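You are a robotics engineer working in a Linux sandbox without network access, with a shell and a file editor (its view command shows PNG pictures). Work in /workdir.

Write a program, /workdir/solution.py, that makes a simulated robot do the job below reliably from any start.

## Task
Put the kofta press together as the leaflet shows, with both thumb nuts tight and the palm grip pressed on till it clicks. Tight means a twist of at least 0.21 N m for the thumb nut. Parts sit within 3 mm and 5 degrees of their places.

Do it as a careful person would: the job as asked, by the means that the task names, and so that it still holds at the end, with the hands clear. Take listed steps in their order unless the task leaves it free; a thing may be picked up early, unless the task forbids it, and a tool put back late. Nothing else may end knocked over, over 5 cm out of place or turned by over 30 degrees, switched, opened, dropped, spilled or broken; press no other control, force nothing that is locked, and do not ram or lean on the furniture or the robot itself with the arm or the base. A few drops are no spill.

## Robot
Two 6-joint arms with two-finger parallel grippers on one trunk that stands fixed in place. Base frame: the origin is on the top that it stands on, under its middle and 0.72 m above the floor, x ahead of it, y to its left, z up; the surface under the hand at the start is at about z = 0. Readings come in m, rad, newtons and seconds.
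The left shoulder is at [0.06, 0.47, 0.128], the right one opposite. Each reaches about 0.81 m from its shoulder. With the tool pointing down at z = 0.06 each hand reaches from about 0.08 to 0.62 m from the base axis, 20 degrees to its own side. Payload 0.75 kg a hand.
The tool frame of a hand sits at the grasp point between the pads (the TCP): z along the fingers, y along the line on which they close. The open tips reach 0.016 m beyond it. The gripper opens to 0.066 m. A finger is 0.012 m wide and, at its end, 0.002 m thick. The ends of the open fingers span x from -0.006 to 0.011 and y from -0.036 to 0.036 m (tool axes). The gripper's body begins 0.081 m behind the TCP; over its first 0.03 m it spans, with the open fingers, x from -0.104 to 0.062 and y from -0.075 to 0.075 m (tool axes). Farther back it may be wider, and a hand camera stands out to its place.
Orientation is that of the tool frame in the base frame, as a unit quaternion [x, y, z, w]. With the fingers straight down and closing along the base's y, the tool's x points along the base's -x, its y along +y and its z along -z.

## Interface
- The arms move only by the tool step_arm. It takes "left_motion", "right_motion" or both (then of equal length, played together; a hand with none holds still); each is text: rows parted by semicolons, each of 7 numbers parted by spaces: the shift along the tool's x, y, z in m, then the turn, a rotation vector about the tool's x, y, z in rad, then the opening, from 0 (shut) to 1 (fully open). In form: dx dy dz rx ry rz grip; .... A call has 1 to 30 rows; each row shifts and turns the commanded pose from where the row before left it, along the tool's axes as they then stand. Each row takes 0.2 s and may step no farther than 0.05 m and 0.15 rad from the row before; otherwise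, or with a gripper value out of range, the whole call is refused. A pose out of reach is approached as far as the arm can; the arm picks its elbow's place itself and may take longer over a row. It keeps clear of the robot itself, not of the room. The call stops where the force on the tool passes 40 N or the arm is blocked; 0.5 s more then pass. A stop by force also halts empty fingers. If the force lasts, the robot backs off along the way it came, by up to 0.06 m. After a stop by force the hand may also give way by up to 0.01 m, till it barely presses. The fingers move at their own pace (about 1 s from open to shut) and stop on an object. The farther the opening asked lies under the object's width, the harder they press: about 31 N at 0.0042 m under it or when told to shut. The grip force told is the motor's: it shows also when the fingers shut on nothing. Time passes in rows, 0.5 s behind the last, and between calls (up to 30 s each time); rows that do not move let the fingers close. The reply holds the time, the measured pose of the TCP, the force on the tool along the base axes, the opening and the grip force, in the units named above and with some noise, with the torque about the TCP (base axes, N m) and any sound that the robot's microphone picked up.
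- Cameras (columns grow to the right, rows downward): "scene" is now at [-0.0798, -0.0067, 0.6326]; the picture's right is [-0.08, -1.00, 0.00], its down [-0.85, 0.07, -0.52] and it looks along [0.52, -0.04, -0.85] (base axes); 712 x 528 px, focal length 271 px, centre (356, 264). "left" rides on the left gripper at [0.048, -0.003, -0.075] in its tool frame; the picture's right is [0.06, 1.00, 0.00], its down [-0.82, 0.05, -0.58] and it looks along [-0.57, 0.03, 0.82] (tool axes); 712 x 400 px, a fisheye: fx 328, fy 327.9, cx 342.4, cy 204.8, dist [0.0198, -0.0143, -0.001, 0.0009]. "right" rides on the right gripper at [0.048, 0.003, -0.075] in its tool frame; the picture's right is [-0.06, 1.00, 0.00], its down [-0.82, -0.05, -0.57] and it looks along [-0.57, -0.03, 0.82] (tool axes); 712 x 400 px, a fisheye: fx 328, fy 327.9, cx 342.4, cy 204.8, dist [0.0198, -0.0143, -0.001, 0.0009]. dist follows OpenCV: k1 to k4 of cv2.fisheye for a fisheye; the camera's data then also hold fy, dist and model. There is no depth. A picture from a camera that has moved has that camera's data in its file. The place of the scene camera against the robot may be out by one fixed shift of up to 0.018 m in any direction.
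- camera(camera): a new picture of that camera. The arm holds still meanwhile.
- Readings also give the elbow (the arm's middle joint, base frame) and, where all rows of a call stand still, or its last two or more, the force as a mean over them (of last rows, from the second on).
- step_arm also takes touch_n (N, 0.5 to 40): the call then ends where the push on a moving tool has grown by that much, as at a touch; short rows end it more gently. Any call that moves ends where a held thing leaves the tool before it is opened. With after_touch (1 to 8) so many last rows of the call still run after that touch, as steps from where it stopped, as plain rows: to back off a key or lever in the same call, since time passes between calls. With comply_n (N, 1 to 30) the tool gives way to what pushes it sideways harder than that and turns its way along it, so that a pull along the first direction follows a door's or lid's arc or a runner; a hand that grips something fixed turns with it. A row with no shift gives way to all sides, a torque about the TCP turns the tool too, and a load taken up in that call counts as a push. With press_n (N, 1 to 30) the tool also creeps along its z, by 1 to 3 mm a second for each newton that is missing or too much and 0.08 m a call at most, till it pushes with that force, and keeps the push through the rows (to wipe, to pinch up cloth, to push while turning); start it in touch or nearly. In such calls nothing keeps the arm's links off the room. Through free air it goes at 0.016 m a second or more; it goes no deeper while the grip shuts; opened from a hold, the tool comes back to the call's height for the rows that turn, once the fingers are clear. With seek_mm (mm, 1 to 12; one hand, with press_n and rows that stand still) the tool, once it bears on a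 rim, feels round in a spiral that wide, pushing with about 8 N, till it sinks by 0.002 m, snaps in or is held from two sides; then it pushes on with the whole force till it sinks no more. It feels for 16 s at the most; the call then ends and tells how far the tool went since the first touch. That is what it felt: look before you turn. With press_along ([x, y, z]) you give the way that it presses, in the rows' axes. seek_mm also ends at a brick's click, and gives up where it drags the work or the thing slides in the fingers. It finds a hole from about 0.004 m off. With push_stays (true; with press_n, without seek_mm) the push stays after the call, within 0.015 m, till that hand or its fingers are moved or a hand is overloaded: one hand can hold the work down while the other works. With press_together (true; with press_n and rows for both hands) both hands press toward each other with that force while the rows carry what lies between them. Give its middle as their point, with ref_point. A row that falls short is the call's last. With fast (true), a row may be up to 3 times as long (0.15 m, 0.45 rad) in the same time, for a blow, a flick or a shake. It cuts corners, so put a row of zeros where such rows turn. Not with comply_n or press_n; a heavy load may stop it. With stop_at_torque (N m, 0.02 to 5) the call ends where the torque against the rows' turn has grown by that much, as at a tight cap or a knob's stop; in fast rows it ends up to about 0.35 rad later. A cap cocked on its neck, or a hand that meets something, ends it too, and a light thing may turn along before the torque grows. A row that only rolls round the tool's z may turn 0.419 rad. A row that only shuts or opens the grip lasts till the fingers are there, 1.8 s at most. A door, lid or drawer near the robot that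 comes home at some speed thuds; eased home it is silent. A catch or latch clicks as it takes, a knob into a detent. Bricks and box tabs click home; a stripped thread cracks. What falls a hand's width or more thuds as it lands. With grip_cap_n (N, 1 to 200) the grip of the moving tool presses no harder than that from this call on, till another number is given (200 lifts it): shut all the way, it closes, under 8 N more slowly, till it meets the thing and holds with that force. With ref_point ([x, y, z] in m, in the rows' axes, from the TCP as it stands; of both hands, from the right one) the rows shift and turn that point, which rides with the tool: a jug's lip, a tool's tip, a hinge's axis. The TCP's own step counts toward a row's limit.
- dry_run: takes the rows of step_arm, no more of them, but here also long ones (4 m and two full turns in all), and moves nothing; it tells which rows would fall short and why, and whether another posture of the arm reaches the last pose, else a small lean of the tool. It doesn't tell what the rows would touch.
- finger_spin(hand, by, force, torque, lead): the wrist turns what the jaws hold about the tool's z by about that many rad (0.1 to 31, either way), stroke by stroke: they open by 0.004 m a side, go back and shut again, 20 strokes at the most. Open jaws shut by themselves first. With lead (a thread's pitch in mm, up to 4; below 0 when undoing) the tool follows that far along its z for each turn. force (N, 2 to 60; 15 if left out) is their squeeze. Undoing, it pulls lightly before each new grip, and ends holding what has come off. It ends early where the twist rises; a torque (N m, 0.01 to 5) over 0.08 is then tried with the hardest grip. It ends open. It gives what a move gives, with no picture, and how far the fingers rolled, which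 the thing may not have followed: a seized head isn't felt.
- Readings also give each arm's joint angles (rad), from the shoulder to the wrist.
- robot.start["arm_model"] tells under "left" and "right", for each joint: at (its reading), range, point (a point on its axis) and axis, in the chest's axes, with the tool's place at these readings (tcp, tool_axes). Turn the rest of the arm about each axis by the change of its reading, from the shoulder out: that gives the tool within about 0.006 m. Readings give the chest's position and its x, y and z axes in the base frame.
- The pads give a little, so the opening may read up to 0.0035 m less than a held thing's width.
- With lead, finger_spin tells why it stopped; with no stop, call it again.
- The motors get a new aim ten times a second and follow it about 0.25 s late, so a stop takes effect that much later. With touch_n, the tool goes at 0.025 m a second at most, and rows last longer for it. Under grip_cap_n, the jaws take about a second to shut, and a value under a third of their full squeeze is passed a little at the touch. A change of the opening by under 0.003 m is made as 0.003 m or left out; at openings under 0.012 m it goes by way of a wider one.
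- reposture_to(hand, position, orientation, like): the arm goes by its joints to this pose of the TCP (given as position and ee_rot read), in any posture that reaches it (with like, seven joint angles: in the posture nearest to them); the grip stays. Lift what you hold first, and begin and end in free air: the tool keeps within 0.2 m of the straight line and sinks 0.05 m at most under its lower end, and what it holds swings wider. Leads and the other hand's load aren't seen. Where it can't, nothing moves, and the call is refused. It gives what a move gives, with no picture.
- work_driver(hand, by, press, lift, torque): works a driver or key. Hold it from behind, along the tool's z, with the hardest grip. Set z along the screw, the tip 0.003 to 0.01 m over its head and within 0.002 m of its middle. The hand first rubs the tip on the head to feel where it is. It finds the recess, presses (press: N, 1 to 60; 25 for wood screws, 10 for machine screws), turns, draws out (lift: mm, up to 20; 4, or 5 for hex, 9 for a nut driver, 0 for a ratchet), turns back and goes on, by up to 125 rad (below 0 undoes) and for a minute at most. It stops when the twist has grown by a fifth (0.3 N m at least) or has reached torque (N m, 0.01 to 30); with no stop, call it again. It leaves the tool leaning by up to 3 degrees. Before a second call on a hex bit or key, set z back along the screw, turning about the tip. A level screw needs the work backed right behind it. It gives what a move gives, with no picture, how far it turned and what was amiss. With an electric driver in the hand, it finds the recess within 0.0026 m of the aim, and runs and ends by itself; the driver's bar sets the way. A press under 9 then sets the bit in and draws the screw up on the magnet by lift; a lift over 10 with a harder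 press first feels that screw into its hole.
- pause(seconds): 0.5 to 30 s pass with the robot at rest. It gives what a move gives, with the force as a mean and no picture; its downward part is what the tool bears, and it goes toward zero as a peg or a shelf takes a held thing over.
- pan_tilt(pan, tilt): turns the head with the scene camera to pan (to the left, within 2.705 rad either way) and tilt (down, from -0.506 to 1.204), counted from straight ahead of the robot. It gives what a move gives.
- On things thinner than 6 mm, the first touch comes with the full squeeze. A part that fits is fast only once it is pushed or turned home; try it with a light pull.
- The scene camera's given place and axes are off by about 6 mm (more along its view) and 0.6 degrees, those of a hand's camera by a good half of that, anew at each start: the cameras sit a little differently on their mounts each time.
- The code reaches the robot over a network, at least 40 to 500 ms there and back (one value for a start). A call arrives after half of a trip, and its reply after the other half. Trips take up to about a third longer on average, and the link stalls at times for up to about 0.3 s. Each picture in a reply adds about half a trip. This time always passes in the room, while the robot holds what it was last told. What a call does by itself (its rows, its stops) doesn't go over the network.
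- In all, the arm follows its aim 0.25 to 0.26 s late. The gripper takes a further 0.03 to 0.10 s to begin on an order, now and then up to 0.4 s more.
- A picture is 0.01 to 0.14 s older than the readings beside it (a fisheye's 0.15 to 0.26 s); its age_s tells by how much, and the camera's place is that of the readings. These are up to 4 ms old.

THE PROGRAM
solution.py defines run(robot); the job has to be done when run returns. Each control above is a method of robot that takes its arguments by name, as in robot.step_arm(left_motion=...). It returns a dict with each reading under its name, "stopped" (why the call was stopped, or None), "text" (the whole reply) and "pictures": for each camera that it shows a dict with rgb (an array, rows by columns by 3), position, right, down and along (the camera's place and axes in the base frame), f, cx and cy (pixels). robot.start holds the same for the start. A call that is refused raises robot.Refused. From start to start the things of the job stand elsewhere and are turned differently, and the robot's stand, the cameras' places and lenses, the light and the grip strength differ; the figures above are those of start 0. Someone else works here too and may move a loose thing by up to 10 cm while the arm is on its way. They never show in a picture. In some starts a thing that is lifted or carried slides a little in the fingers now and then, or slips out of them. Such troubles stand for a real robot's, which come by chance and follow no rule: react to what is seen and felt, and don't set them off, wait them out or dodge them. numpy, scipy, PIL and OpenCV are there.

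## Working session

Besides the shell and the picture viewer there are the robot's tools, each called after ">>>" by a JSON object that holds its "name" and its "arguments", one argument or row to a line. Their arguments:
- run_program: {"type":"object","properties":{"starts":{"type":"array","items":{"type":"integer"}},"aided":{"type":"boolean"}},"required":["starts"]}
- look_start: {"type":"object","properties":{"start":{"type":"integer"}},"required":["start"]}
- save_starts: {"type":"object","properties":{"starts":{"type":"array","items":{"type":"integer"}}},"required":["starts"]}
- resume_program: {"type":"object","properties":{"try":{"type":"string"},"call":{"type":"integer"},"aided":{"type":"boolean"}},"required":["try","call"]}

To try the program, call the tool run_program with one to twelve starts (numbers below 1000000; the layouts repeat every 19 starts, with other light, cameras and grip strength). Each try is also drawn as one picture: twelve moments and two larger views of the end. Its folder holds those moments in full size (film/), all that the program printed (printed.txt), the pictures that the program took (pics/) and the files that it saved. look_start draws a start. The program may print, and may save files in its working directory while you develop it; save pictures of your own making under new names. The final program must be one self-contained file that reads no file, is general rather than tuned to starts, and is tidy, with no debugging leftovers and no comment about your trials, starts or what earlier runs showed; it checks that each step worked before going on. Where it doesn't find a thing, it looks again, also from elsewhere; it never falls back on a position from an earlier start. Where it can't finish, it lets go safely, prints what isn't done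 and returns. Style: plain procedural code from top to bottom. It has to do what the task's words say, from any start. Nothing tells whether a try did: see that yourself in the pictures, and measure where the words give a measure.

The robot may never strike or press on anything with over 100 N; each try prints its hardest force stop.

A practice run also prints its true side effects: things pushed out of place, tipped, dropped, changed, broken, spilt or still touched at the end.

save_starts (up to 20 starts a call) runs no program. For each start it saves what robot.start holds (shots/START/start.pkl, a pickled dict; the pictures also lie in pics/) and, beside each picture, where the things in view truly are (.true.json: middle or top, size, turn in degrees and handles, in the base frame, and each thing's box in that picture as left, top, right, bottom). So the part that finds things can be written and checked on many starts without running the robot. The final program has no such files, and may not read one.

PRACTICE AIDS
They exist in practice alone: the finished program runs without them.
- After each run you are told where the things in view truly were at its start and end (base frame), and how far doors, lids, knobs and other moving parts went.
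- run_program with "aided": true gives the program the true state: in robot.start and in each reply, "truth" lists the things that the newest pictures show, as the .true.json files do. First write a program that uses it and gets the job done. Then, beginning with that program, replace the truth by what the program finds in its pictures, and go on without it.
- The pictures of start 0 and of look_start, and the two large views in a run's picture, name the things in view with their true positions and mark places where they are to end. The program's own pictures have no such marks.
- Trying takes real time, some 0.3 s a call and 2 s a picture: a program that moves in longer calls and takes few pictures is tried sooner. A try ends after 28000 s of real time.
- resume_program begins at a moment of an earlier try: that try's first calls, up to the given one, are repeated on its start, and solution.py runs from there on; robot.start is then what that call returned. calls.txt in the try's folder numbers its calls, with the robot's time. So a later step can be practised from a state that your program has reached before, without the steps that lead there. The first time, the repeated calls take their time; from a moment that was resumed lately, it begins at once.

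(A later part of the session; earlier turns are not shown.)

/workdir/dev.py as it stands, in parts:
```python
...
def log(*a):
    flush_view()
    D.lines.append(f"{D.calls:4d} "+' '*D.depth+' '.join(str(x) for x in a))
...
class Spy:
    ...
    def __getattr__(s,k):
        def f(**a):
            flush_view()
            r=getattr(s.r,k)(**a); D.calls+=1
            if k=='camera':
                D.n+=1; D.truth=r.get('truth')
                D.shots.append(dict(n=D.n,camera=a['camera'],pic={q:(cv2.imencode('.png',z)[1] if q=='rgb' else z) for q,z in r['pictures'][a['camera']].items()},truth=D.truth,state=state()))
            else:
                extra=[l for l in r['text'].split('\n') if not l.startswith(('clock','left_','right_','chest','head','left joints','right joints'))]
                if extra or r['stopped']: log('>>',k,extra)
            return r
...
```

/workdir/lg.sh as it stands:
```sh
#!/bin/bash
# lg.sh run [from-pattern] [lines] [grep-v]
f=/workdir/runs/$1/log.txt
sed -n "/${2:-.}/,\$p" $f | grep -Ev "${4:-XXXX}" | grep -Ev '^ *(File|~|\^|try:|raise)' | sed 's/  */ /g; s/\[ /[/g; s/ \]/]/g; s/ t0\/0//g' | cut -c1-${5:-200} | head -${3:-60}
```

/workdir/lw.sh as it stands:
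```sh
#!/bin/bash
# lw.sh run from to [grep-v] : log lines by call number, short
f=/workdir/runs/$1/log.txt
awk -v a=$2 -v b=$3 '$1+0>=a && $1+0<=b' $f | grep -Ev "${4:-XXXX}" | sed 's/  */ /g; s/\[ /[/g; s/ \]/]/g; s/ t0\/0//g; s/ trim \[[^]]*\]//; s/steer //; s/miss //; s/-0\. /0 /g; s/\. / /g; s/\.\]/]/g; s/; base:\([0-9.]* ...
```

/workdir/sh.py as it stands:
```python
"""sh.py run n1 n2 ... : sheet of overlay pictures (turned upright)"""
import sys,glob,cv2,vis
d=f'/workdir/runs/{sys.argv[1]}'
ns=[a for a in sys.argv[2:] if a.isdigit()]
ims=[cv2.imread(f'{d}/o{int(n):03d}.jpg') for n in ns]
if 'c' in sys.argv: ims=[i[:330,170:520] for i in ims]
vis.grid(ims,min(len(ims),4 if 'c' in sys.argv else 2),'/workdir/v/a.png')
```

```bash
cd /workdir && python sh.py 021_start6 178 180 181 186; ./lg.sh 021_start9 "ASSEMBLE yoke" 48 "travel|twist|grip [0-9]|REVIEW|scene" 150 | sed 's/ trim \[[^]]*\]//'
```

```text
 486 ASSEMBLE yoke
 486 LOCATE yoke
 490 pic 103 left base:0.86 e[4 6 0]; yoke:0.85 e[2 8 0];
 490 PICK yoke left tilt 40 q=[0.7 0.6 1.4 -0.8 1. 1.7] cpu 106 real 1134
 492 pic 104 left yoke:0.85 e[2 8 0];
 493 steer z=53.6 miss [-0.4 1. 0.6 0.1 -0. -0.2] F [0 0 3]
 494 steer z=48.3 miss [0.4 -1. -0.4 0. -0. -0.3] F [1 -2 2]
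 495 pic 105 left yoke:0.83 e[2 8 0];
 496 steer z=45.2 miss [0.1 -0.8 0.7 -0.1 -0.1 0.3] F [-3 3 2]
 497 steer z=37.5 miss [0.8 -1.1 0.3 -0. -0.3 -0.1] F [-5 3 1]
 498 steer z=34.5 miss [0.7 0.7 0.9 0.2 -0.3 -0.3] F [-4 4 2]
 500 steer z=79.5 miss [0.3 -0.1 5.4 -0.4 -0.4 -0.] F [0 0 -4]
 501 pic 106 left yoke:0.00 e[0 7 0] t1/1 L[0. 0. 0. 0. 0. 0.];
 501 SET_DOWN left
 503 pic 107 left yoke:0.00 e[2 9 -1] t1/1 L[0. 0. 0. 0. 0. 0.]; base:0.84 e[4 6 0];
 504 steer z=240.3 miss [-1.4 1.7 5.5 -0.6 -0.1 -0.1] F [4 -11 1]
 505 steer z=236.3 miss [-0.9 1.7 3.9 -0. -0.2 -0.2] F [4 -11 1]
 506 pic 108 left yoke:0.00 e[1 9 0] L[0. 0. 0. 0. 0. 0.]; base:0.76 e[4 6 0];
 507 steer z=234.3 miss [-0.4 1.2 1.6 0.1 0.1 0.1] F [4 -10 2]
 508 steer z=233.3 miss [0.1 -0.5 1.7 -0.2 -0. -0.] F [4 -10 0]
 509 pic 109 left yoke:0.00 e[1 9 0] L[0. 0. 0. 0. 0. 0.]; base:0.72 e[4 6 0];
 509 LOWER left
 510 steer z=227.6 miss [0.1 -0.3 -2.4 -0.1 -0.1 0.1] F [4 -10 2]
 511 steer z=224.8 miss [0.6 -0.3 2.5 -0.3 -0.2 0.1] F [4 -10 2]
 512 steer z=219.0 miss [-0.1 -0.8 -0.1 -0.3 0. -0.3] F [3 -9 2]
 513 steer z=215.3 miss [0.4 -0. -1.9 0.2 0.3 -0.] F [3 -9 3]
 514 steer z=212.4 miss [0.8 0.3 -4.8 0.5 0.4 -0.2] F [0 -1 5]
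 515 steer z=210.4 miss [1. 0.2 -6.7 0.7 0.4 0.] F [-1 2 5]
 516 steer z=208.4 miss [0.8 0.1 -8.9 0.9 0.7 -0.1] F [1 -3 5]
 517 steer z=206.5 miss [1. 0.2 -10.7 1. 0.8 0.1] F [-1 3 3]
 518 steer z=204.4 miss [1.1 -0.3 -12.8 1.1 0.8 0.2] F [-1 5 4]
 519 steer z=202.4 miss [1.3 -0.6 -14.7 1.1 1. 0.2] F [-3 5 5]
 520 steer z=200.4 miss [1.3 -0.1 -16.7 1.4 1. 0.1] F [-3 6 6]
 521 steer z=198.4 miss [1.2 0.7 -19. 1.8 1. 0.2] F [-1 0 9]
 522 steer z=196.5 miss [1.2 0.5 -20.5 1.8 0.9 0.1] F [-4 7 7]
 523 steer z=194.3 miss [1. 1.5 -22.9 2.1 1.1 0.2] F [-1 -1 9]
 524 steer z=192.4 miss [1.1 1.8 -24.8 2.3 1.3 0.1] F [-2 2 10]
 525 steer z=190.4 miss [1. 2.8 -26.8 2.7 1.4 0.] F [0 -4 14]
 526 steer z=188.4 miss [1. 2.5 -28.5 3. 1.6 0.4] F [0 -3 15]
 527 steer z=186.3 miss [0.8 2.4 -30.6 3.2 1.7 0.3] F [-4 7 11]
 528 steer z=184.3 miss [0.7 2.5 -32.6 3.3 1.7 0.2] F [-2 3 16]
 529 steer z=182.3 miss [0.5 3.1 -34.5 3.5 2. 0.3] F [-3 2 17]
 530 steer z=180.2 miss [0.5 3.1 -36.6 3.6 2.1 0.5] F [-2 4 16]
 531 steer z=178.2 miss [0.4 3.3 -38.6 3.7 2.3 0.6] F [0 0 18]
 532 steer z=176.2 miss [0.2 3.6 -40.5 3.9 2.4 0.5] F [-1 3 18]
 533 steer z=174.1 miss [0.1 4.1 -42.3 4.1 2.5 0.4] F [0 -2 22]
 534 steer z=172.0 miss [0.1 4.6 -44.1 4.6 2.5 0.4] F [0 -3 22]
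 535 >> step_arm ['stops so far: 1, the hardest at 77 N', 'stopped in row 2 (left hand): the force on the tool passed its limit at 77 N (the readings 
```

View /workdir/v/a.png

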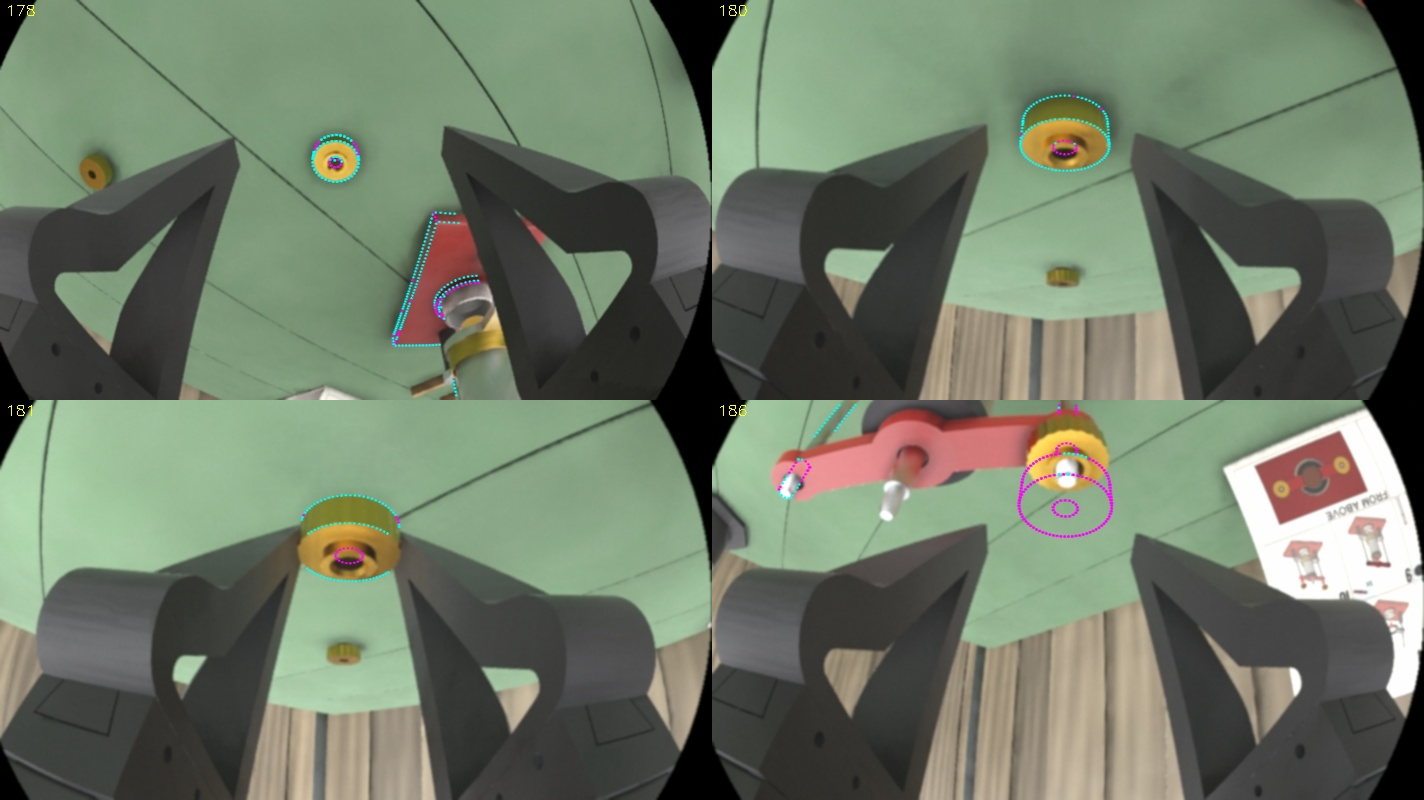

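```bash
cd /workdir && python sh.py 021_start9 105 106 109 110; ./lw.sh 021_start9 535 560 "steer|z=" 150; echo; ./lg.sh 021_start12 "ASSEMBLE yoke" 70 "travel|twist|grip [0-9]|REVIEW|scene" 130 | sed 's/ trim \[[^]]*\]//' | awk 'NR<4 || NR>10' | head -50
```

```text
 535 >> step_arm ['stops so far: 1, the hardest at 77 N', 'stopped in row 2 (left hand): the force on the tool passed its limit at 77 N (the readings 
 535 TROUBLE the left arm was stopped: stopped in row 2 (left hand): the force on the tool passed its limit at 77 N (the readings are from after the s
 535 TROUBLE the left arm was stopped: stopped in row 2 (left hand): the force on the tool passed its limit at 77 N (the readings are from after the s
 535 TROUBLE the left arm was stopped: stopped in row 2 (left hand): the force on the tool passed its limit at 77 N (the readings are from after the s
 535 RECOVER 
 536 >> step_arm ['stops so far: 1, the hardest at 77 N']
 537 >> step_arm ['stops so far: 1, the hardest at 77 N']
 537 grip 0 -> 32.7 32.5N
 537 PUT_ASIDE left
 537 LET_GO left
 538 >> step_arm ['stops so far: 1, the hardest at 77 N']
 539 pic 110 left yoke:0.00 e[2 9 0] t3/1 L[0 0 0 0 0 0]; base:0.80
 540 >> step_arm ['stops so far: 1, the hardest at 77 N']
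 540 grip 52 -> 51.7 0.0N
 541 >> step_arm ['stops so far: 1, the hardest at 77 N']
 542 pic 111 left base:0.76 e[4 7 0]; yoke:0.00 e[3 7 0] L[0 0 0 0 0 0]; yoke:0.00 e[3 7 0] L[0 0 0 0 0 0];
 543 >> step_arm ['stops so far: 1, the hardest at 77 N']
 544 >> step_arm ['stops so far: 1, the hardest at 77 N']
 545 >> step_arm ['stops so far: 1, the hardest at 77 N']
 545 REVIEW_TABLE 
 546 >> step_arm ['stops so far: 1, the hardest at 77 N']
 547 >> step_arm ['stops so far: 1, the hardest at 77 N']
 547 travel left [270 560 340] tilt 10 [3.2 -0.9 4.8]
 548 pic 112 scene base:0.88 e[4 7 0];
 548 ASSEMBLE yoke
 548 LOCATE yoke
 549 >> step_arm ['stops so far: 1, the hardest at 77 N']
 550 >> step_arm ['stops so far: 1, the hardest at 77 N']
 550 travel right [300.3 -131.5 300.6] tilt 0 [0.4 -0.5 6]
 551 pic 113 right base:0.78 e[4 6 0]; yoke:0.00 e[3 6 8] L[0 0 0 0 0 0];
 551 REVIEW_TABLE 
 552 >> step_arm ['stops so far: 1, the hardest at 77 N']
 553 >> step_arm ['stops so far: 1, the hardest at 77 N']
 553 travel right [270 -560 340] tilt 10 [4.3 1.5 -2.7]
 554 pic 114 scene base:0.90 e[4 7 0]; yoke:0.65 e[172 -34 -168];
 555 >> step_arm ['stops so far: 1, the hardest at 77 N']
 556 >> step_arm ['stops so far: 1, the hardest at 77 N']
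 556 travel right [489.8 -182.7 124.7] tilt 0 [4.9 -1.9 7.5]
 557 pic 115 right base:0.87 e[4 6 0]; yoke:0.00 e[172 -34 -168]; yoke:0.00 e[172 -34 -168];
 557 SWEEP_FOR yoke
 558 >> step_arm ['stops so far: 1, the hardest at 77 N']
 559 >> step_arm ['stops so far: 1, the hardest at 77 N']
 559 travel right [270 -560 340] tilt 10 [4 1.7 0.4]
 560 >> step_arm ['stops so far: 1, the hardest at 77 N']

 479 ASSEMBLE yoke
 479 LOCATE yoke
 483 pic 97 left yoke:0.86 e[-3 6 0];
 491 steer z=32.8 miss [0.2 -0. -0.1 0. 0. 0.4] F [1 0 2]
 493 steer z=77.3 miss [1.9 -2.1 4.6 -0.2 -0.8 -0.] F [0 0 -5]
 494 pic 100 left yoke:0.78 e[-4 6 0] t1/1 L[0.7 -0. 0.3 -0.4 -0.2 -8.2];
 494 SET_DOWN left
 496 pic 101 left yoke:0.80 e[1 4 1] t1/1 L[-0. -0. 0. 0.1 -0.1 -0.]; base:0.84 e[-1 2 1];
 497 steer z=238.8 miss [-1. 0.8 -2.2 -0.2 0.4 -0.2] F [3 -5 2]
 498 steer z=234.8 miss [-0.8 0.6 0.5 -0. -0.2 -0.2] F [4 -7 2]
 499 pic 102 left yoke:0.77 e[1 3 1] t0/1 L[-0. 0. 0.1 0.1 -0.1 -0.1]; base:0.95 e[-1 2 1];
 500 steer z=232.8 miss [-0.3 -0. 1.5 0. -0.1 -0.3] F [4 -6 1]
 501 pic 103 left yoke:0.81 e[1 4 2] t0/1 L[-0. 0. 0.1 0.1 -0.1 -0.1]; base:0.94 e[-1 2 1];
 501 LOWER left
 502 steer z=227.7 miss [-0.2 -0.3 1.7 -0. -0.3 -0.3] F [3 -5 2]
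 503 steer z=222.9 miss [-1.2 -0.9 1.3 -0.3 -0. -0.3] F [4 -4 1]
 504 steer z=218.7 miss [-1. -1.4 1.6 -0.2 0. -0.2] F [4 -6 3]
 505 steer z=214.4 miss [-1.2 -1.3 -2.6 0.5 0.5 -0.2] F [3 -3 10]
 506 steer z=212.4 miss [-1.4 -1.5 -4.5 0.9 0.7 -0.1] F [3 -2 12]
 507 steer z=210.3 miss [-0.9 -1.8 -6.5 0.9 0.7 -0.1] F [-1 3 6]
 508 steer z=208.3 miss [-1.5 -1.1 -8.1 1.3 1. 0.] F [1 0 14]
 509 steer z=206.0 miss [-1.2 -0.7 -9.9 1.5 1.2 -0.1] F [2 -4 16]
 510 steer z=203.8 miss [-1. -0.5 -11.7 1.8 1.3 -0.1] F [0 0 16]
 511 steer z=201.6 miss [-0.8 -1.3 -1.4 0.4 0.4 -0.] F [0 -1 3]
 512 steer z=192.1 miss [-0.3 -1.1 -8.2 1.1 0.7 0.7] F [3 -5 9]
 513 steer z=188.7 miss [-0. -1.1 -11.1 1.2 0.9 1.3] F [-1 1 16]
 514 steer z=186.5 miss [0.6 -0.7 -12.6 1.4 0.9 1.8] F [-2 3 19]
 515 steer z=184.2 miss [0.9 -0.4 -14.3 1.6 1. 2.2] F [-2 3 19]
 516 steer z=181.8 miss [1. 0.2 -14.3 1.8 1.1 2.3] F [-1 1 21]
 517 steer z=178.6 miss [1.3 0.7 -16.9 2. 1.2 2.6] F [-4 5 20]
 518 steer z=176.3 miss [1.5 1.2 -18.8 2.2 1.3 2.9] F [-2 2 22]
 519 steer z=174.1 miss [2. 1.9 -18. 2.4 1.5 2.7] F [-2 1 24]
 520 steer z=170.6 miss [4. 3.2 -19.2 2.7 1.2 1.9] F [-6 6 21]
 521 steer z=167.5 miss [5.6 4.4 -21.8 2.9 1. 1.7] F [-5 3 23]
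 522 steer z=165.2 miss [7.1 5.8 -23.5 3.2 1. 2.] F [-5 2 31]
 523 steer z=162.9 miss [8.6 7. -25.1 3.6 1. 2.7] F [-6 2 34]
 524 steer z=160.6 miss [10. 8.3 -27. 3.9 0.9 3.1] F [-8 3 36]
 524 LET_GO left
 526 pic 104 left yoke:0.58 e[0 3 2] t11/14 L[2.3 0.6 -8.9 -6.2 10.4 -5.5]; base:0.70 e[0 2 1];
 528 steer z=216.9 miss [0.2 -0.6 1.5 -0.2 -0.2 -0.1] F [1 -1 -2]
 529 pic 105 left base:0.76 e[0 2 1]; yoke:0.00 e[2 5 -10] t0/14 L[0. 0. 0. 0. 0. 0.]; yoke:0.00 e[2 5 -10] t0/14 L[0. 0. 0. 0. 0.
 530 steer z=237.3 miss [-0.2 -1.3 0.4 0.1 -0.1 -0.2] F [-3 6 -3]
 530 LOCATE yoke
 532 pic 106 left base:0.74 e[0 2 1]; yoke:0.00 e[2 5 1] t0/14 L[0. 0. 0. 0. 0. 0.];
 538 pic 108 right base:0.71 e[1 2 1]; yoke:0.00 e[138 75 -178] t0/14; yoke:0.00 e[138 75 -178] t0/14;
 538 SWEEP_FOR yoke
 543 pic 109 left yoke:none;
 546 pic 110 left 
 551 pic 111 right 
 555 pic 112 left 
```

View /workdir/v/a.png

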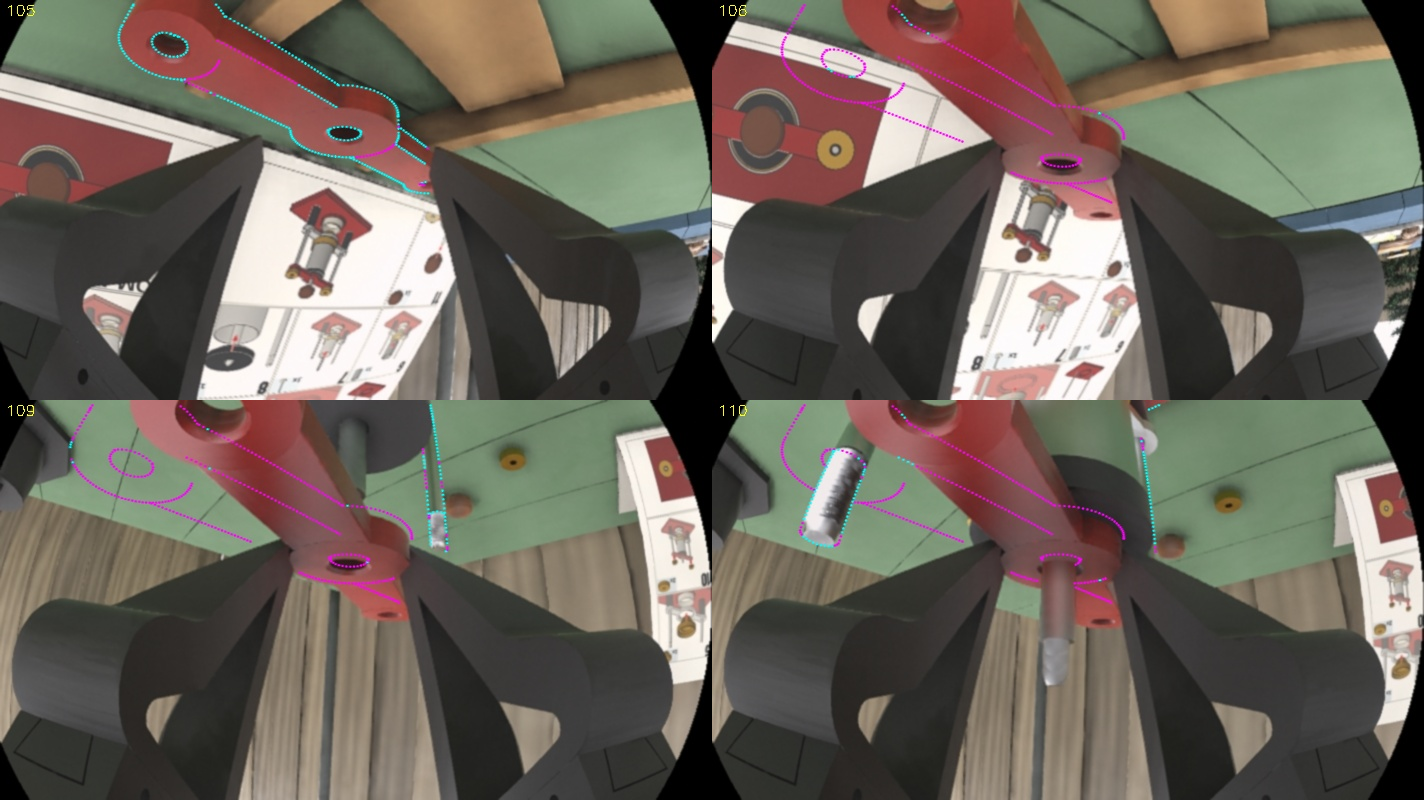

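```bash
cd /workdir && cat > stalls.py <<'E'
"""stalls.py RUNPREFIX: where parts stalled while being lowered (height over seat: lead)"""
import sys,glob,re,collections
out=collections.defaultdict(list)
for f in sorted(glob.glob(f'/workdir/runs/{sys.argv[1]}*/log.txt')):
    run=f.split('/')[-2].split('start')[1]; name=None; zs=None
    for l in open(f):
        m=re.search(r'(PICK|PUSH_ON) (\w+)',l)
        if m: name=m.group(2)
        if ' LOWER' in l: zs=[]; n0=int(l.split()[0]); continue
        if zs is not None:
            m=re.search(r'steer z=([\d.]+) miss \[\s*(\S+)\s+(\S+)\s+(\S+).*F \[\s*\S+\s+\S+\s+(-?\d+)',l)
            if m: zs.append((float(m.group(1))-float(m.group(4)),-float(m.group(4)),int(m.group(5))))
            if 'LET_GO' in l or 'TROUBLE' in l:
                st=[]
                for k,(z,lead,F) in enumerate(zs):
                    if lead>4.5 and (k+1==len(zs) or zs[k+1][1]<lead-1): st.append(f"{z-zs[-1][0]:.0f}:{lead:.0f}/{F}N")
                if st: out[name].append(f"s{run}@{n0}[{' '.join(st)}]")
                else: out[name].append('.')
                zs=None
for k,v in out.items(): print(k,' '.join(v))
E
python stalls.py 021; grep -h -A12 "PICK yoke\|PICK cradle" runs/021_start*/log.txt | grep -E "L\[|grip 0" | grep -E "pic" | sed 's/  */ /g; s/.*\(yoke\|cradle\):/\1 /' | cut -c1-80 | head -30
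```

```text
cup . s0@156[0:5/14N] s1@124[0:5/16N] . . . . s4@180[0:5/14N] . . . . . . . s6@329[0:5/6N] s6@363[0:5/14N] s7@79[0:10/31N] . s8@129[0:5/14N] .
sleeve . s0@242[0:6/6N] . . s12@117[0:6/12N] s12@168[112:7/4N 91:9/3N 50:10/5N 37:9/4N 18:10/4N 9:9/5N 0:9/6N] s13@131[99:7/4N 84:5/2N 67:5/2N 51:5/3N] . . . . . . s4@218[154:5/2N 135:5/2N 124:6/2N 89:5/2N 78:5/1N 59:5/1N 25:5/2N 0:5/5N] . . . . . . . . . s8@171[138:8/2N 121:11/2N 115:8/1N 106:10/4N 89:8/2N 77:5/2N 65:7/2N 48:7/3N 31:9/2N 9:8/3N 0:10/6N] . s9@121[134:6/1N 85:5/2N 50:6/2N 27:7/2N 0:9/6N] .
cradle . . . s12@242[0:6/14N] s13@295[0:5/12N] . s14@259[49:5/2N 0:7/3N] . . . s4@381[0:5/11N] s5@289[0:5/6N] s6@503[29:6/2N 19:6/2N 0:6/10N] s7@301[40:6/2N] s8@300[0:5/12N] s8@333[60:5/2N 0:7/10N] . s9@290[0:6/10N]
nozzle . . . . . s4@436[0:6/7N] . . . s8@393[0:5/5N] .
barrel s0@392[0:6/4N] s12@336[0:5/5N] . s14@360[0:8/7N] . . . . . . .
piston s0@432[71:28/12N 62:32/12N 55:31/12N 46:30/12N 38:30/11N 18:28/11N 0:31/11N] s12@374[72:11/8N 71:26/12N 46:32/14N 41:31/14N 30:32/14N 24:30/12N 14:30/12N 8:28/14N 0:52/27N] s13@453[71:15/13N 65:16/15N 60:18/14N 56:15/16N 49:18/16N 40:19/16N 25:18/17N 0:18/19N] s14@397[46:16/6N 34:16/9N 0:17/14N] s3@387[65:13/13N 57:13/11N 50:14/13N 40:12/11N 33:13/11N 13:13/11N 7:14/12N 0:14/15N] . s4@508[0:6/9N] . . s6@634[59:32/14N 41:34/15N 35:33/14N 24:31/15N 15:31/15N 0:34/13N] s7@431[72:28/18N 67:29/17N 39:34/17N 28:33/17N 19:32/16N 10:34/17N 5:33/17N 0:34/20N] s8@474[70:15/13N 64:15/12N 59:17/13N 52:18/13N 32:18/13N 23:18/12N 0:18/16N] s9@416[45:9/8N 13:8/7N 0:10/14N]
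guide . . . . . . s4@550[40:11/12N 33:17/14N 28:15/14N 0:16/19N] s5@494[39:13/11N 37:20/10N 24:23/9N 0:22/10N] s6@705[7:6/-1N 0:8/6N] . . .
yoke . s12@501[28:12/16N 0:27/36N] . s14@539[0:5/2N] . s4@600[4:13/10N 0:53/25N] . . s7@539[38:5/1N 0:46/30N] . . s9@509[0:44/22N]
nut . . . . . . . . . . s5@595[0:7/7N] s5@632[9:12/11N 8:10/11N 7:9/5N 0:22/15N] . . . . . .
grip s0@962[0:9/11N] . . . . . s4@1056[0:6/7N] s6@80[0:5/16N] . s8@942[0:6/1N]
cradle 0.71 e[10 -4 0] t0/0 L[-0.3 0. 0.1 -0.1 -0.2 0.1]; base:0.67 e[ 5 -2 0] t
yoke 0.80 e[10 -6 0] t1/0 L[-0.5 -0. 0.3 -0.6 -0.9 -8.8]; base:0.92 e[ 5 -2 0] t
cradle 0.70 e[-3 -1 0] t0/0 L[ 0.1 0. 0.2 -0.1 0.1 -0.3];
cradle 0.58 e[-5 -1 1] t0/1 L[ 0.1 -0. 0.1 -0.1 -0.1 -0.2];
cradle 0.73 e[-3 5 0] t0/1 L[ 0.4 -0. 0.2 0. 0. -0.1]; base:0.61 e[-1 3 1] t0/0;
yoke 0.78 e[-4 6 0] t1/1 L[ 0.7 -0. 0.3 -0.4 -0.2 -8.2];
cradle 0.70 L[-0.3 0.1 0.2 -0.2 -0. 0. ];
cradle 0.60 L[-0.2 -0. 0.6 -0.1 -0.2 -0. ]; base:0.86;
yoke 0.85 e[ 2 -10 2] t1/1 L[ 0.3 0.1 -0.2 -0.1 0.4 -0.2]; base:0.81 e[ -1 -10 0
cradle 0.66 e[-7 -4 0] t0/0 L[-0.2 0. 0.1 -0.2 -0.2 -0.1]; base:0.78 e[-7 -4 0] 
yoke 0.76 e[-7 -3 0] t1/1 L[ 1.2 0. -0.2 -2.5 -0.9 -10.4]; base:0.86 e[-7 -5 0] 
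cradle 0.70 e[-5 0 0] t1/1 L[-0.2 -0. 0.2 0.1 -0. -0.1];
yoke 0.82 e[-6 0 0] t1/0 L[-0.2 0.1 0.5 0. 0.7 -0.7]; base:0.84 e[-5 0 0] t0/0;
cradle 0.69 e[12 -7 0] t0/0 L[ 0.5 0. 0.4 -0.2 -0.2 -0.7];
yoke 0.78 e[11 -9 1] t0/0 L[ 0.4 0. -0.3 -0.3 -0.1 -0.4];
cradle 0.72 e[ 4 10 0] t0/0 L[ 0. 0. 0.3 -0.1 -0.2 -0. ]; base:0.88 e[5 9 0] t0/
yoke 0.80 e[ 4 10 1] t0/1 L[ 0.5 -0. 0. -0.5 -0.3 -8.7]; base:0.80 e[5 9 0] t0/0
cradle 0.68 e[-12 10 1] t1/1 L[ 0.3 -0. 0.1 -0.1 -0. -0.1];
yoke 0.79 e[-11 11 0] t1/0 L[ 0.5 -0.1 -0.1 -1.6 -0.4 -11.4]; base:0.71 e[-6 8 0
cradle 0.67 e[-2 8 0] t0/0 L[-0.2 0.1 0.1 0.1 -0.1 -0.3];
yoke 0.84 e[-1 10 1] t0/0 L[ 0.8 0. 0.3 -0.1 0.1 -0.3];
cradle 0.68 e[9 0 0] t0/0 L[-0.3 0.1 -0.4 -0.3 -0.4 -0.1];
cradle 0.59 e[7 0 0] t0/0 L[-0. -0. 0. 0.1 -0.1 0. ];
yoke 0.79 e[10 0 1] t1/0 L[ 0.9 0. 0. -0.7 -0.8 -8.4];
yoke 0.79 e[7 2 1] t1/1 L[-1.2 -0. -0.7 -0.6 -0.6 5.9];
cradle 0.68 e[3 6 0] t1/1 L[ 0. 0. 0.2 -0.1 -0.2 -0.5];
cradle 0.63 e[3 6 1] t1/1 L[ 0. -0. -0.1 0. -0.2 0.1]; base:0.64 e[4 7 0] t0/0;
yoke 0.00 e[0 7 0] t1/1 L[0. 0. 0. 0. 0. 0.];
```

```bash
cd /workdir && python sh.py 021_start12 100 101 103 104; cat src/f_paths.py
```

```text
# ---------------------------------------------------------------- keeping clear

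# Balls (x, y, z, radius) that fill a finger, y counted from its pad, and the rest of the hand.
FINGER_BALLS = np.array([(x, y, z, r) for xs, y, z, r in (
    ((0.5, 7.5), 1, 14.5, 1.5), ((-1, 4, 8), 2.7, 8, 2.7), ((-3, 8.5), 5, 0, 4), ((-5, 2, 9), 7.5, -9, 5.5),
    ((-7, 9), 10.5, -19, 7.5), ((-9, 10), 13.5, -31, 9.5), ((-13, 13), 18, -45, 13), ((-13, 13), 22, -62, 16))
    for x in xs]) * MM
BODY_BALLS = np.array(
    [(x, y, -94, 15) for x in (-10, 10) for y in range(-62, 63, 20)] + [(48, 0, -78, 19), (38, 0, -100, 18)]
    + [(-82, 0, -117, 30), (-50, 0, -125, 22), (-15, 0, -120, 32), (-8, 0, -160, 34), (0, 0, -200, 36)]) * MM
HEAD_PIECES = [tube(55, 0, 0, 25, x=10), block(110, 110, 560, 700, x=-70)] + [
    tube(35, 0, z, z + 150, x=-0.2 * z) for z in range(0, 600, 150)]
FOOT_PIECES = [tube(115, 0, 0, 30), tube(80, 0, 0, 160)]
POLE_BALLS = np.array([(5, 0, 0, 64)] + [(-0.27 * z, 0, z, 32) for z in range(40, 400, 25)]) * MM
FOOT_BALLS = np.array([(90 * np.cos(k / 4), 90 * np.sin(k / 4), 5, 20) for k in range(25)]
                      + [(0, 0, 20, 80), (0, 0, 90, 65), (-150, 0, 20, 75)]) * MM


def reachable(hand, T, slack=0.0):
    """The joint angles for T if the arm works well there, or no more than slack from where it does; else None."""
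    q = joints(hand, T)
    return q if (q > EASY_RANGE[:, 0] - slack).all() and (q < EASY_RANGE[:, 1] + slack).all() else None


def part_balls(kind):
    balls = []
    for piece in SHAPES[kind]:
        r = max(piece.half.min(), 5 * MM)
        if piece.profile is None:
            xs, ys = (np.linspace(r - h, h - r, int(h / r) + 1) for h in piece.half[:2])
            spots = np.array(list(itertools.product(xs, ys)))
        else:
            r = min(r, 8 * MM)
            angles = np.arange(10 if piece.half[0] > 1.5 * r else 1) * np.pi / 5
            spots = np.c_[np.cos(angles), np.sin(angles)] * (piece.half[0] - r) * (len(angles) > 1)
        reach = max(0.0, piece.half[2] - r)
        for z in np.linspace(-reach, reach, int(reach / r) + 2):
            balls += [(*(piece.centre + (x, y, z)), r) for x, y in spots]
    return np.array(balls)


def carried(balls, T):
    return np.c_[apply(T, balls[:, :3]), balls[:, 3]]


def hand_balls(opening, load=None):
    """The balls that fill the hand, and the part that it holds (load: its name), in the tool frame."""
    finger = FINGER_BALLS + [0, opening / 2, 0, 0]
    parts = [carried(part_balls(W.things[load].kind), local_pose(load, W.x))] if load else []
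    return np.vstack([finger, finger * [1, -1, 1, 1], BODY_BALLS] + parts)


def arm_balls(hand, q, balls):
    elbow, wrist, tool = links(hand, q)
    forearm = np.c_[np.linspace(elbow[:3, 3], wrist[:3, 3], 7), np.full(7, 0.038)]
    return np.vstack([carried(balls, tool), forearm])


def obstacles(without=()):
    """The poses and kinds of all things that are not in a hand."""
    return [(pose_of(name), thing.kind) for name, thing in W.things.items()
            if name not in without and thing.holder not in SIDE]


def gaps(balls, things):
    """How far each ball is from the nearest of the things (a tenth of a metre at most)."""
    out = np.full(balls.shape[:-1], 0.1)
    for T, kind in things:
        local = apply(inverse(T), balls[..., :3])
        for piece in SHAPES[kind]:
            near = ((local - piece.centre) ** 2).sum(-1) < (np.linalg.norm(piece.half) + 0.08) ** 2
            if near.any():
                out[near] = np.minimum(out[near], piece_distance(piece, local[near]) - balls[..., 3][near])
    return out


def fixed_gaps(balls):
    """How far each ball is from the head's pole and the arms' feet."""
    feet = [piece_distance(piece, balls[..., :3] - shoulder(hand) * [1, 1, 0]) for hand in SIDE for piece in FOOT_PIECES]
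    return np.min(feet + [piece_distance(piece, balls[..., :3]) for piece in HEAD_PIECES], 0) - balls[..., 3]


def room(hand, qs, balls, things):
    """The free room round the arm at each of the joint angles qs."""
    balls = np.array([arm_balls(hand, q, balls) for q in qs])
    over_unknown = balls[..., 2] - balls[..., 3] - W.unknown_height
    return np.min([gaps(balls, things), fixed_gaps(balls) - 0.01, over_unknown + 0.005], 0).min(1)


def other_hand(hand):
    return "left" if hand == "right" else "right"


def outward(hand, point):
    """The direction, seen from above, from a shoulder to a point."""
    return np.arctan2(point[1] - shoulder(hand)[1], point[0] - shoulder(hand)[0])


def joint_path(stops):
    path = []
    for a, b in zip(stops, stops[1:]):
        count = int(np.abs((b - a) * [0.55, 0.55, 0.5, 0.25, 0.25, 0.2]).max() / 0.02) + 1
        path += list(np.linspace(a, b, count + 1)[1:])
    return path


def follow(hand, path):
    """Leads an arm through true postures, and learns its trim from how it ends."""
    arm = W.arm[hand]
    qs = [joints(hand, arm.read)] + [joints(hand, as_read(hand, links(hand, q)[2])) for q in path]
    leads = [FRICTION * np.clip((b - a) / 0.002, -1, 1) for a, b in zip(qs, qs[1:])]
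    stopped = send(hand, [links(hand, q + lead + arm.trim / 2)[2] for q, lead in zip(qs[1:], leads)], rest=2)
    if stopped:
        raise Trouble(f"the {hand} arm was stopped on its way: {stopped}")
    arm.goal = qs[-1]
    arm.trim = arm.trim / 2 + 0.7 * (arm.goal - joints(hand, arm.read)).clip(-0.015, 0.015)


def travel(hand, goal):
    """Takes the tool through free air to the true pose goal."""
    arm, things = W.arm[hand], obstacles()
    balls = hand_balls(max(arm.opening, arm.grip), arm.held)
    start, end = joints(hand, tool_pose(hand)), joints(hand, goal)
    ends = [links(hand, q)[2] for q in (start, end)]
    ends_room = room(hand, [start, end], balls, things)

    def raised(T):
        inward = unit((shoulder(hand) - T[:3, 3]) * [1, 1, 0])
        return [[]] + [[joints(hand, moved(T, inward * back + UP * up)).clip(*(EASY_RANGE + [-0.08, 0.08]).T)]
                       for up in (0.04, 0.09, 0.15, 0.22, 0.3) for back in (0.0, 0.05, 0.12, 0.2)]

    def is_clear(stops, margin):
        path = joint_path(stops)
        spots = np.array([links(hand, q)[2][:3, 3] for q in path])
        needed = np.min([np.minimum(margin, free - 2 * MM + 0.2 * np.linalg.norm(spots - T[:3, 3], axis=1))
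                         for T, free in zip(ends, ends_room)], 0)
        return all((room(hand, path[k::3], balls, things) > needed[k::3]).all() for k in range(min(3, len(path))))

    routes = sorted(([start, *a, *b, end] for a in raised(ends[0]) for b in raised(ends[1])),
                    key=lambda stops: np.abs(np.diff(stops, axis=0)[:, :3]).sum() + 0.1 * len(stops))
    for margin in (0.045, 0.025, 0.012, 0.004):
        legs = {}
        for stops in routes:
            for a, b in zip(stops, stops[1:]):
                key = a.tobytes() + b.tobytes()
                if key not in legs:
                    legs[key] = is_clear([a, b], margin)
                if not legs[key]:
                    break
            else:
                return follow(hand, joint_path(stops))
    raise Trouble(f"no free way for the {hand} arm")


def park(hand):
    spot = shift(0.27, 0.56 * SIDE[hand], 0.34)
    if np.linalg.norm(tool_pose(hand)[:3, 3] - spot[:3, 3]) > 0.04:
        travel(hand, spot @ pointing(outward(hand, spot[:3, 3]), 10 * DEG))


def looking_at(hand, point, distance, yaw, tilt):
    """The tool pose that shows a point just above the middle of the hand camera's picture."""
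    T = pointing(yaw, tilt)
    return moved(T, point - apply(T @ nominal_mount(hand), [0, -0.12 * distance, distance]))




def visit(hands, point, distances, angles, without=()):
    """Takes a picture of a point from the first free viewpoint among the angles (yaw, tilt). None if there is none."""
    for (yaw, tilt), hand, distance in itertools.product(angles, hands, distances):
        T = looking_at(hand, point, distance, outward(hand, point) + yaw * DEG, tilt * DEG)
        q, eye = reachable(hand, T), (T @ nominal_mount(hand))[:3, 3]
        if q is not None and room(hand, [q], hand_balls(FULL_OPENING), obstacles())[0] > 0.04 and (
                not hidden(eye, point[None], solids(without))[0]):
            park(other_hand(hand))
            W.arm[hand].grip = FULL_OPENING
            travel(hand, T)
            return picture(hand)
    return None
```

View /workdir/v/a.png

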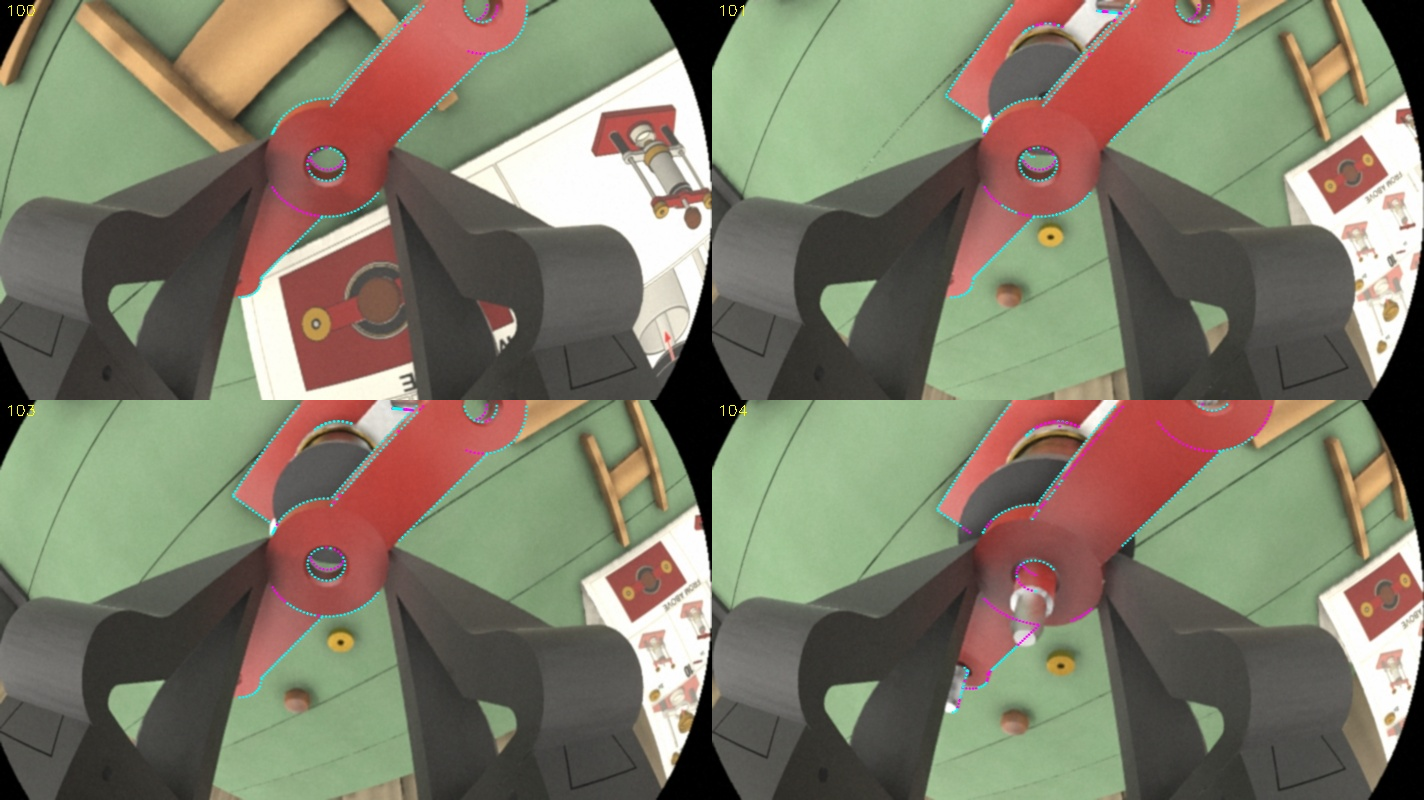

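```bash
cd /workdir && sed -i "s/'left joints','right joints'))\]/'left joints','right joints','stops so far'))]/" dev.py; for s in 8 13 4; do echo "== $s"; grep -v "stops so far: 1, the hardest at [0-9]* N'\]" runs/021_start$s/log.txt | grep -B9 -A1 "passed its limit" | grep -v "TROUBLE" | sed 's/  */ /g; s/ trim \[[^]]*\]//' | cut -c1-150 | head -12; done
```

```text
== 8
 737 RECOVER 
 740 >> step_arm ['right hand out of reach, approached as far as the arm can: row 9 (row 9: joint 6 at its end (1 is at the shoulder); short by 0.009 
 740 steer z=158.9 miss [-50.7 -52.6 45. 0.3 -0.7 55.5] F [-12 -2 0]
 740 REVIEW_TABLE 
 741 >> step_arm ['right hand out of reach, approached as far as the arm can: row 1 (row 1: joint 6 at its end (1 is at the shoulder); short by 0.008 
 742 travel right [ 270. -560. 340.] tilt 10 miss [ -83.1 -406.9 184. ]
 743 pic 149 scene base:0.73 e[ 6 -4 -3] t0/3;
 743 RUN_DOWN nut 2
 744 >> step_arm ['right hand out of reach, approached as far as the arm can: row 6 (row 6: joint 6 at its end (1 is at the shoulder); short by 0.022 
 744 RECOVER 
== 13
 683 steer z=232.3 miss [-2. 1.3 31.9 0.3 -0.5 76.4] F [0 0 0]
 683 RUN_DOWN nut 2
 684 >> step_arm ['right hand out of reach, approached as far as the arm can: row 1 (row 1: joint 6 at its end (1 is at the shoulder); short by 0.002 
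 686 travel right [ 387.2 -192.1 237.5] tilt 0 miss [131.7 -28.1 82.9]
 687 pic 150 right base:0.67 e[ 1 -10 0] t0/0; nut 2:0.00 e[ -1 -10 1] t0/0 L[0. 0. 0. 0. 0. 0.];
 687 RECOVER 
 690 steer z=153.1 miss [-85.3 40.5 47.5 -2.8 -1.6 94.2] F [ 0 19 30]
 690 REVIEW_TABLE 
 691 >> step_arm ['stops so far: 1, the hardest at 41 N', 'stopped in row 3 (right hand): the force on the tool passed its limit at 41 N (the readings
 691 RECOVER 
== 4
 764 >> step_arm ['right hand out of reach, approached as far as the arm can: row 1 (row 1: joint 6 at its end (1 is at the shoulder); short by 0.007 
 765 travel right [ 270. -560. 340.] tilt 10 miss [ 171.4 -341.7 171.4]
 766 pic 152 scene base:0.86 e[ 1 -5 0] t0/0;
 766 RUN_DOWN nut 2
 767 >> step_arm ['right hand out of reach, approached as far as the arm can: row 10 (row 10: joint 6 at its end (1 is at the shoulder); short by 0.01
 769 travel right [301.9 -57.1 237.2] tilt 0 miss [105.2 51.5 151.7]
 770 pic 153 right base:0.77 e[ 0 -5 0] t0/0; nut 2:0.00 e[ 2 -5 1] t0/0 L[0. 0. 0. 0. 0. 0.];
 770 RECOVER 
 772 >> step_arm ['stops so far: 1, the hardest at 46 N', 'stopped in row 14 (right hand): the force on the tool passed its limit at 46 N (the reading
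 773 steer z=57.3 miss [-6.6 4.4 6.8 1.5 -0.3 -1.8] F [ 2 2 -12]
```

```bash
cd /workdir && for s in 8 13 4; do echo "== $s"; grep -v "stops so far: 1, the hardest at [0-9]* N'\]" runs/021_start$s/log.txt | grep -m1 -B9 -A3 "out of reach" | sed 's/  */ /g; s/ trim \[[^]]*\]//' | cut -c1-260; done; sed -n 1,58p src/c_estimate.py
```

```text
== 8
 724 grip 0 -> 29.1 12.2N
 725 roll 5.40 twist 0.05 False
 726 grip 42 -> 41.7 0.1N
 727 roll -5.40 twist 0.01 False
 728 pic 147 right base:0.85 e[6 0 0] t0/0; nut:0.87 e[ 6 -1 0] t0/0 L[-0.1 0.5 0. -0.1 -0. 0. ];
 729 steer z=196.9 miss [-0.7 -0.3 0.3 -0. 0. -0.1] F [8 5 3]
 730 grip 0 -> 29.4 11.3N
 731 roll 5.29 twist 0.07 False
 732 grip 42 -> 42.3 0.0N
 733 >> step_arm ['right hand out of reach, approached as far as the arm can: row 4 (row 4: joint 6 at its end (1 is at the shoulder); short by 0.001 m and 0.07 rad)']
 733 steer z=231.4 miss [ 1. 0.1 33.1 -0. -0.2 26. ] F [-4 -2 -2]
 733 RUN_DOWN nut 2
 734 >> step_arm ['right hand out of reach, approached as far as the arm can: row 1 (row 1: joint 6 at its end (1 is at the shoulder); short by 0.004 m and 0.105 rad)']
== 13
 674 grip 42 -> 41.6 0.0N
 675 roll -5.39 twist 0.01 False
 676 pic 149 right base:0.63 e[ 1 -10 0] t0/0; nut:0.92 e[ 1 -9 0] t0/0 L[ 0.2 -0. -0.6 -0. 0. 0. ];
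 677 steer z=196.7 miss [ 1.4 -0.7 2.4 0.2 -0.1 -0.1] F [4 6 2]
 678 steer z=196.7 miss [ 1.4 0.9 1. 0.4 -0. 0.1] F [2 3 0]
 679 steer z=196.7 miss [-0.6 -0.9 -1.1 -0.4 0.3 0.1] F [-4 -5 -4]
 680 grip 0 -> 28.3 12.5N
 681 roll 4.47 twist 0.02 False
 682 grip 42 -> 42.1 0.1N
 683 >> step_arm ['right hand out of reach, approached as far as the arm can: row 12 (row 12: joint 6 at its end (1 is at the shoulder); short by 0.002 m and 0.14 rad)']
 683 steer z=232.3 miss [-2. 1.3 31.9 0.3 -0.5 76.4] F [0 0 0]
 683 RUN_DOWN nut 2
 684 >> step_arm ['right hand out of reach, approached as far as the arm can: row 1 (row 1: joint 6 at its end (1 is at the shoulder); short by 0.002 m and 0.122 rad)']
== 4
 747 grip 0 -> 29.0 12.0N
 748 roll 5.40 twist 0.06 False
 749 grip 42 -> 41.8 0.0N
 750 roll -5.39 twist 0.0 False
 751 pic 150 right base:0.71 e[ 2 -5 0] t0/0; nut:0.94 e[ 1 -5 0] t0/0 L[-0.3 -0. -0.4 0. -0. 0. ];
 752 steer z=197.0 miss [-0.6 0.1 0.5 -0.1 0.3 0.1] F [0 0 2]
 753 grip 0 -> 29.3 13.2N
 754 roll 5.35 twist 0.03 False
 755 grip 42 -> 42.3 0.2N
 756 >> step_arm ['right hand out of reach, approached as far as the arm can: row 5 (row 5: joint 6 at its end (1 is at the shoulder); short by 0.002 m and 0.122 rad)']
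 756 steer z=228.9 miss [ 0.2 0.3 35.1 0.2 -0. 25.5] F [-2 -4 -2]
 756 RUN_DOWN nut 2
 757 >> step_arm ['right hand out of reach, approached as far as the arm can: row 1 (row 1: joint 6 at its end (1 is at the shoulder); short by 0.005 m and 0.105 rad)']
# ---------------------------------------------------------------- the arms

UPPER_ARM = np.array([0.05955, 0.0, 0.3])
FOREARM, HAND, FULL_OPENING = 0.3, 0.2, 0.0661
EASY_RANGE = np.array([[-2.9, 2.9], [-1.68, 1.09], [0.5, 2.7], [-2.9, 2.9], [0.25, 2.06], [-2.9, 2.9]])


def shoulder(hand):
    return np.array([0.06, 0.47 * SIDE[hand], 0.128])


def links(hand, q):
    """The poses of the elbow, the wrist and the tool at the joint angles q."""
    s = -SIDE[hand]
    elbow = shift(*shoulder(hand)) @ turn("z", s * q[0]) @ turn("y", q[1]) @ shift(*UPPER_ARM)
    wrist = elbow @ turn("y", q[2] - np.pi / 2) @ shift(FOREARM) @ turn("x", s * q[3])
    return elbow, wrist, wrist @ turn("y", q[4]) @ turn("x", s * q[5]) @ shift(HAND) @ turn("y", np.pi / 2)


def joints(hand, T):
    """The joint angles that give the tool pose T, or that stretch the arm toward it."""
    wrist = T[:3, 3] - HAND * T[:3, 2] - shoulder(hand)
    upper = np.linalg.norm(UPPER_ARM)
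    d = min(max(np.linalg.norm(wrist), 0.02), upper + FOREARM - 1e-9)
    yaw = np.arctan2(wrist[1], wrist[0])
    rise = np.arctan2(wrist[2], np.hypot(*wrist[:2])) + np.arccos((upper ** 2 + d ** 2 - FOREARM ** 2) / (2 * upper * d))
    pitch = np.pi - np.arccos((upper ** 2 + FOREARM ** 2 - d ** 2) / (2 * upper * FOREARM)) - rise
    q1 = np.arctan2(UPPER_ARM[2], UPPER_ARM[0]) - rise
    M = (turn("z", yaw) @ turn("y", pitch)).T @ T @ turn("y", -np.pi / 2)
    s = -SIDE[hand]
    return np.array([s * yaw, q1, pitch - q1 + np.pi / 2, s * np.arctan2(M[1, 0], -M[2, 0]),
                     np.arccos(np.clip(M[0, 0], -1, 1)), s * np.arctan2(M[0, 1], M[0, 2])])


def nominal_mount(hand):
    s = SIDE[hand]
    along = unit(np.array([-0.5735, 0.0345 * s, 0.8185]))
    down = unit(np.cross(along, [0.06 * s, 0.998, 0]))
    T = shift(0.048, -0.003 * s, -0.0745)
    T[:3, :3] = np.stack([np.cross(down, along), down, along], 1)
    return T


# ---------------------------------------------------------------- the estimate

ARM_SPREAD = np.r_[[0.025, 0.015, 0.015, 0.05, 0.05, 0.07], [6 * MM] * 3, 0.006, 0.006, 0.01, 0.01]
MOUNT_SPREAD = np.r_[[3 * MM] * 3, [0.25 * DEG] * 3]
WOBBLE_SPREAD = np.r_[[0.8 * MM] * 3, [0.15 * DEG] * 3]


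def new_unknown(name, spread):
    """Starts the named errors afresh at zero, with the given spread."""
    if name not in W.slot:
        W.slot[name] = np.arange(len(spread)) + len(W.x)
        W.x, W.P = np.pad(W.x, (0, len(spread))), np.pad(W.P, (0, len(spread)))
    i = W.slot[name]
    W.x[i], W.P[i], W.P[:, i] = 0, 0, 0
    W.P[i, i] = np.square(spread)
```

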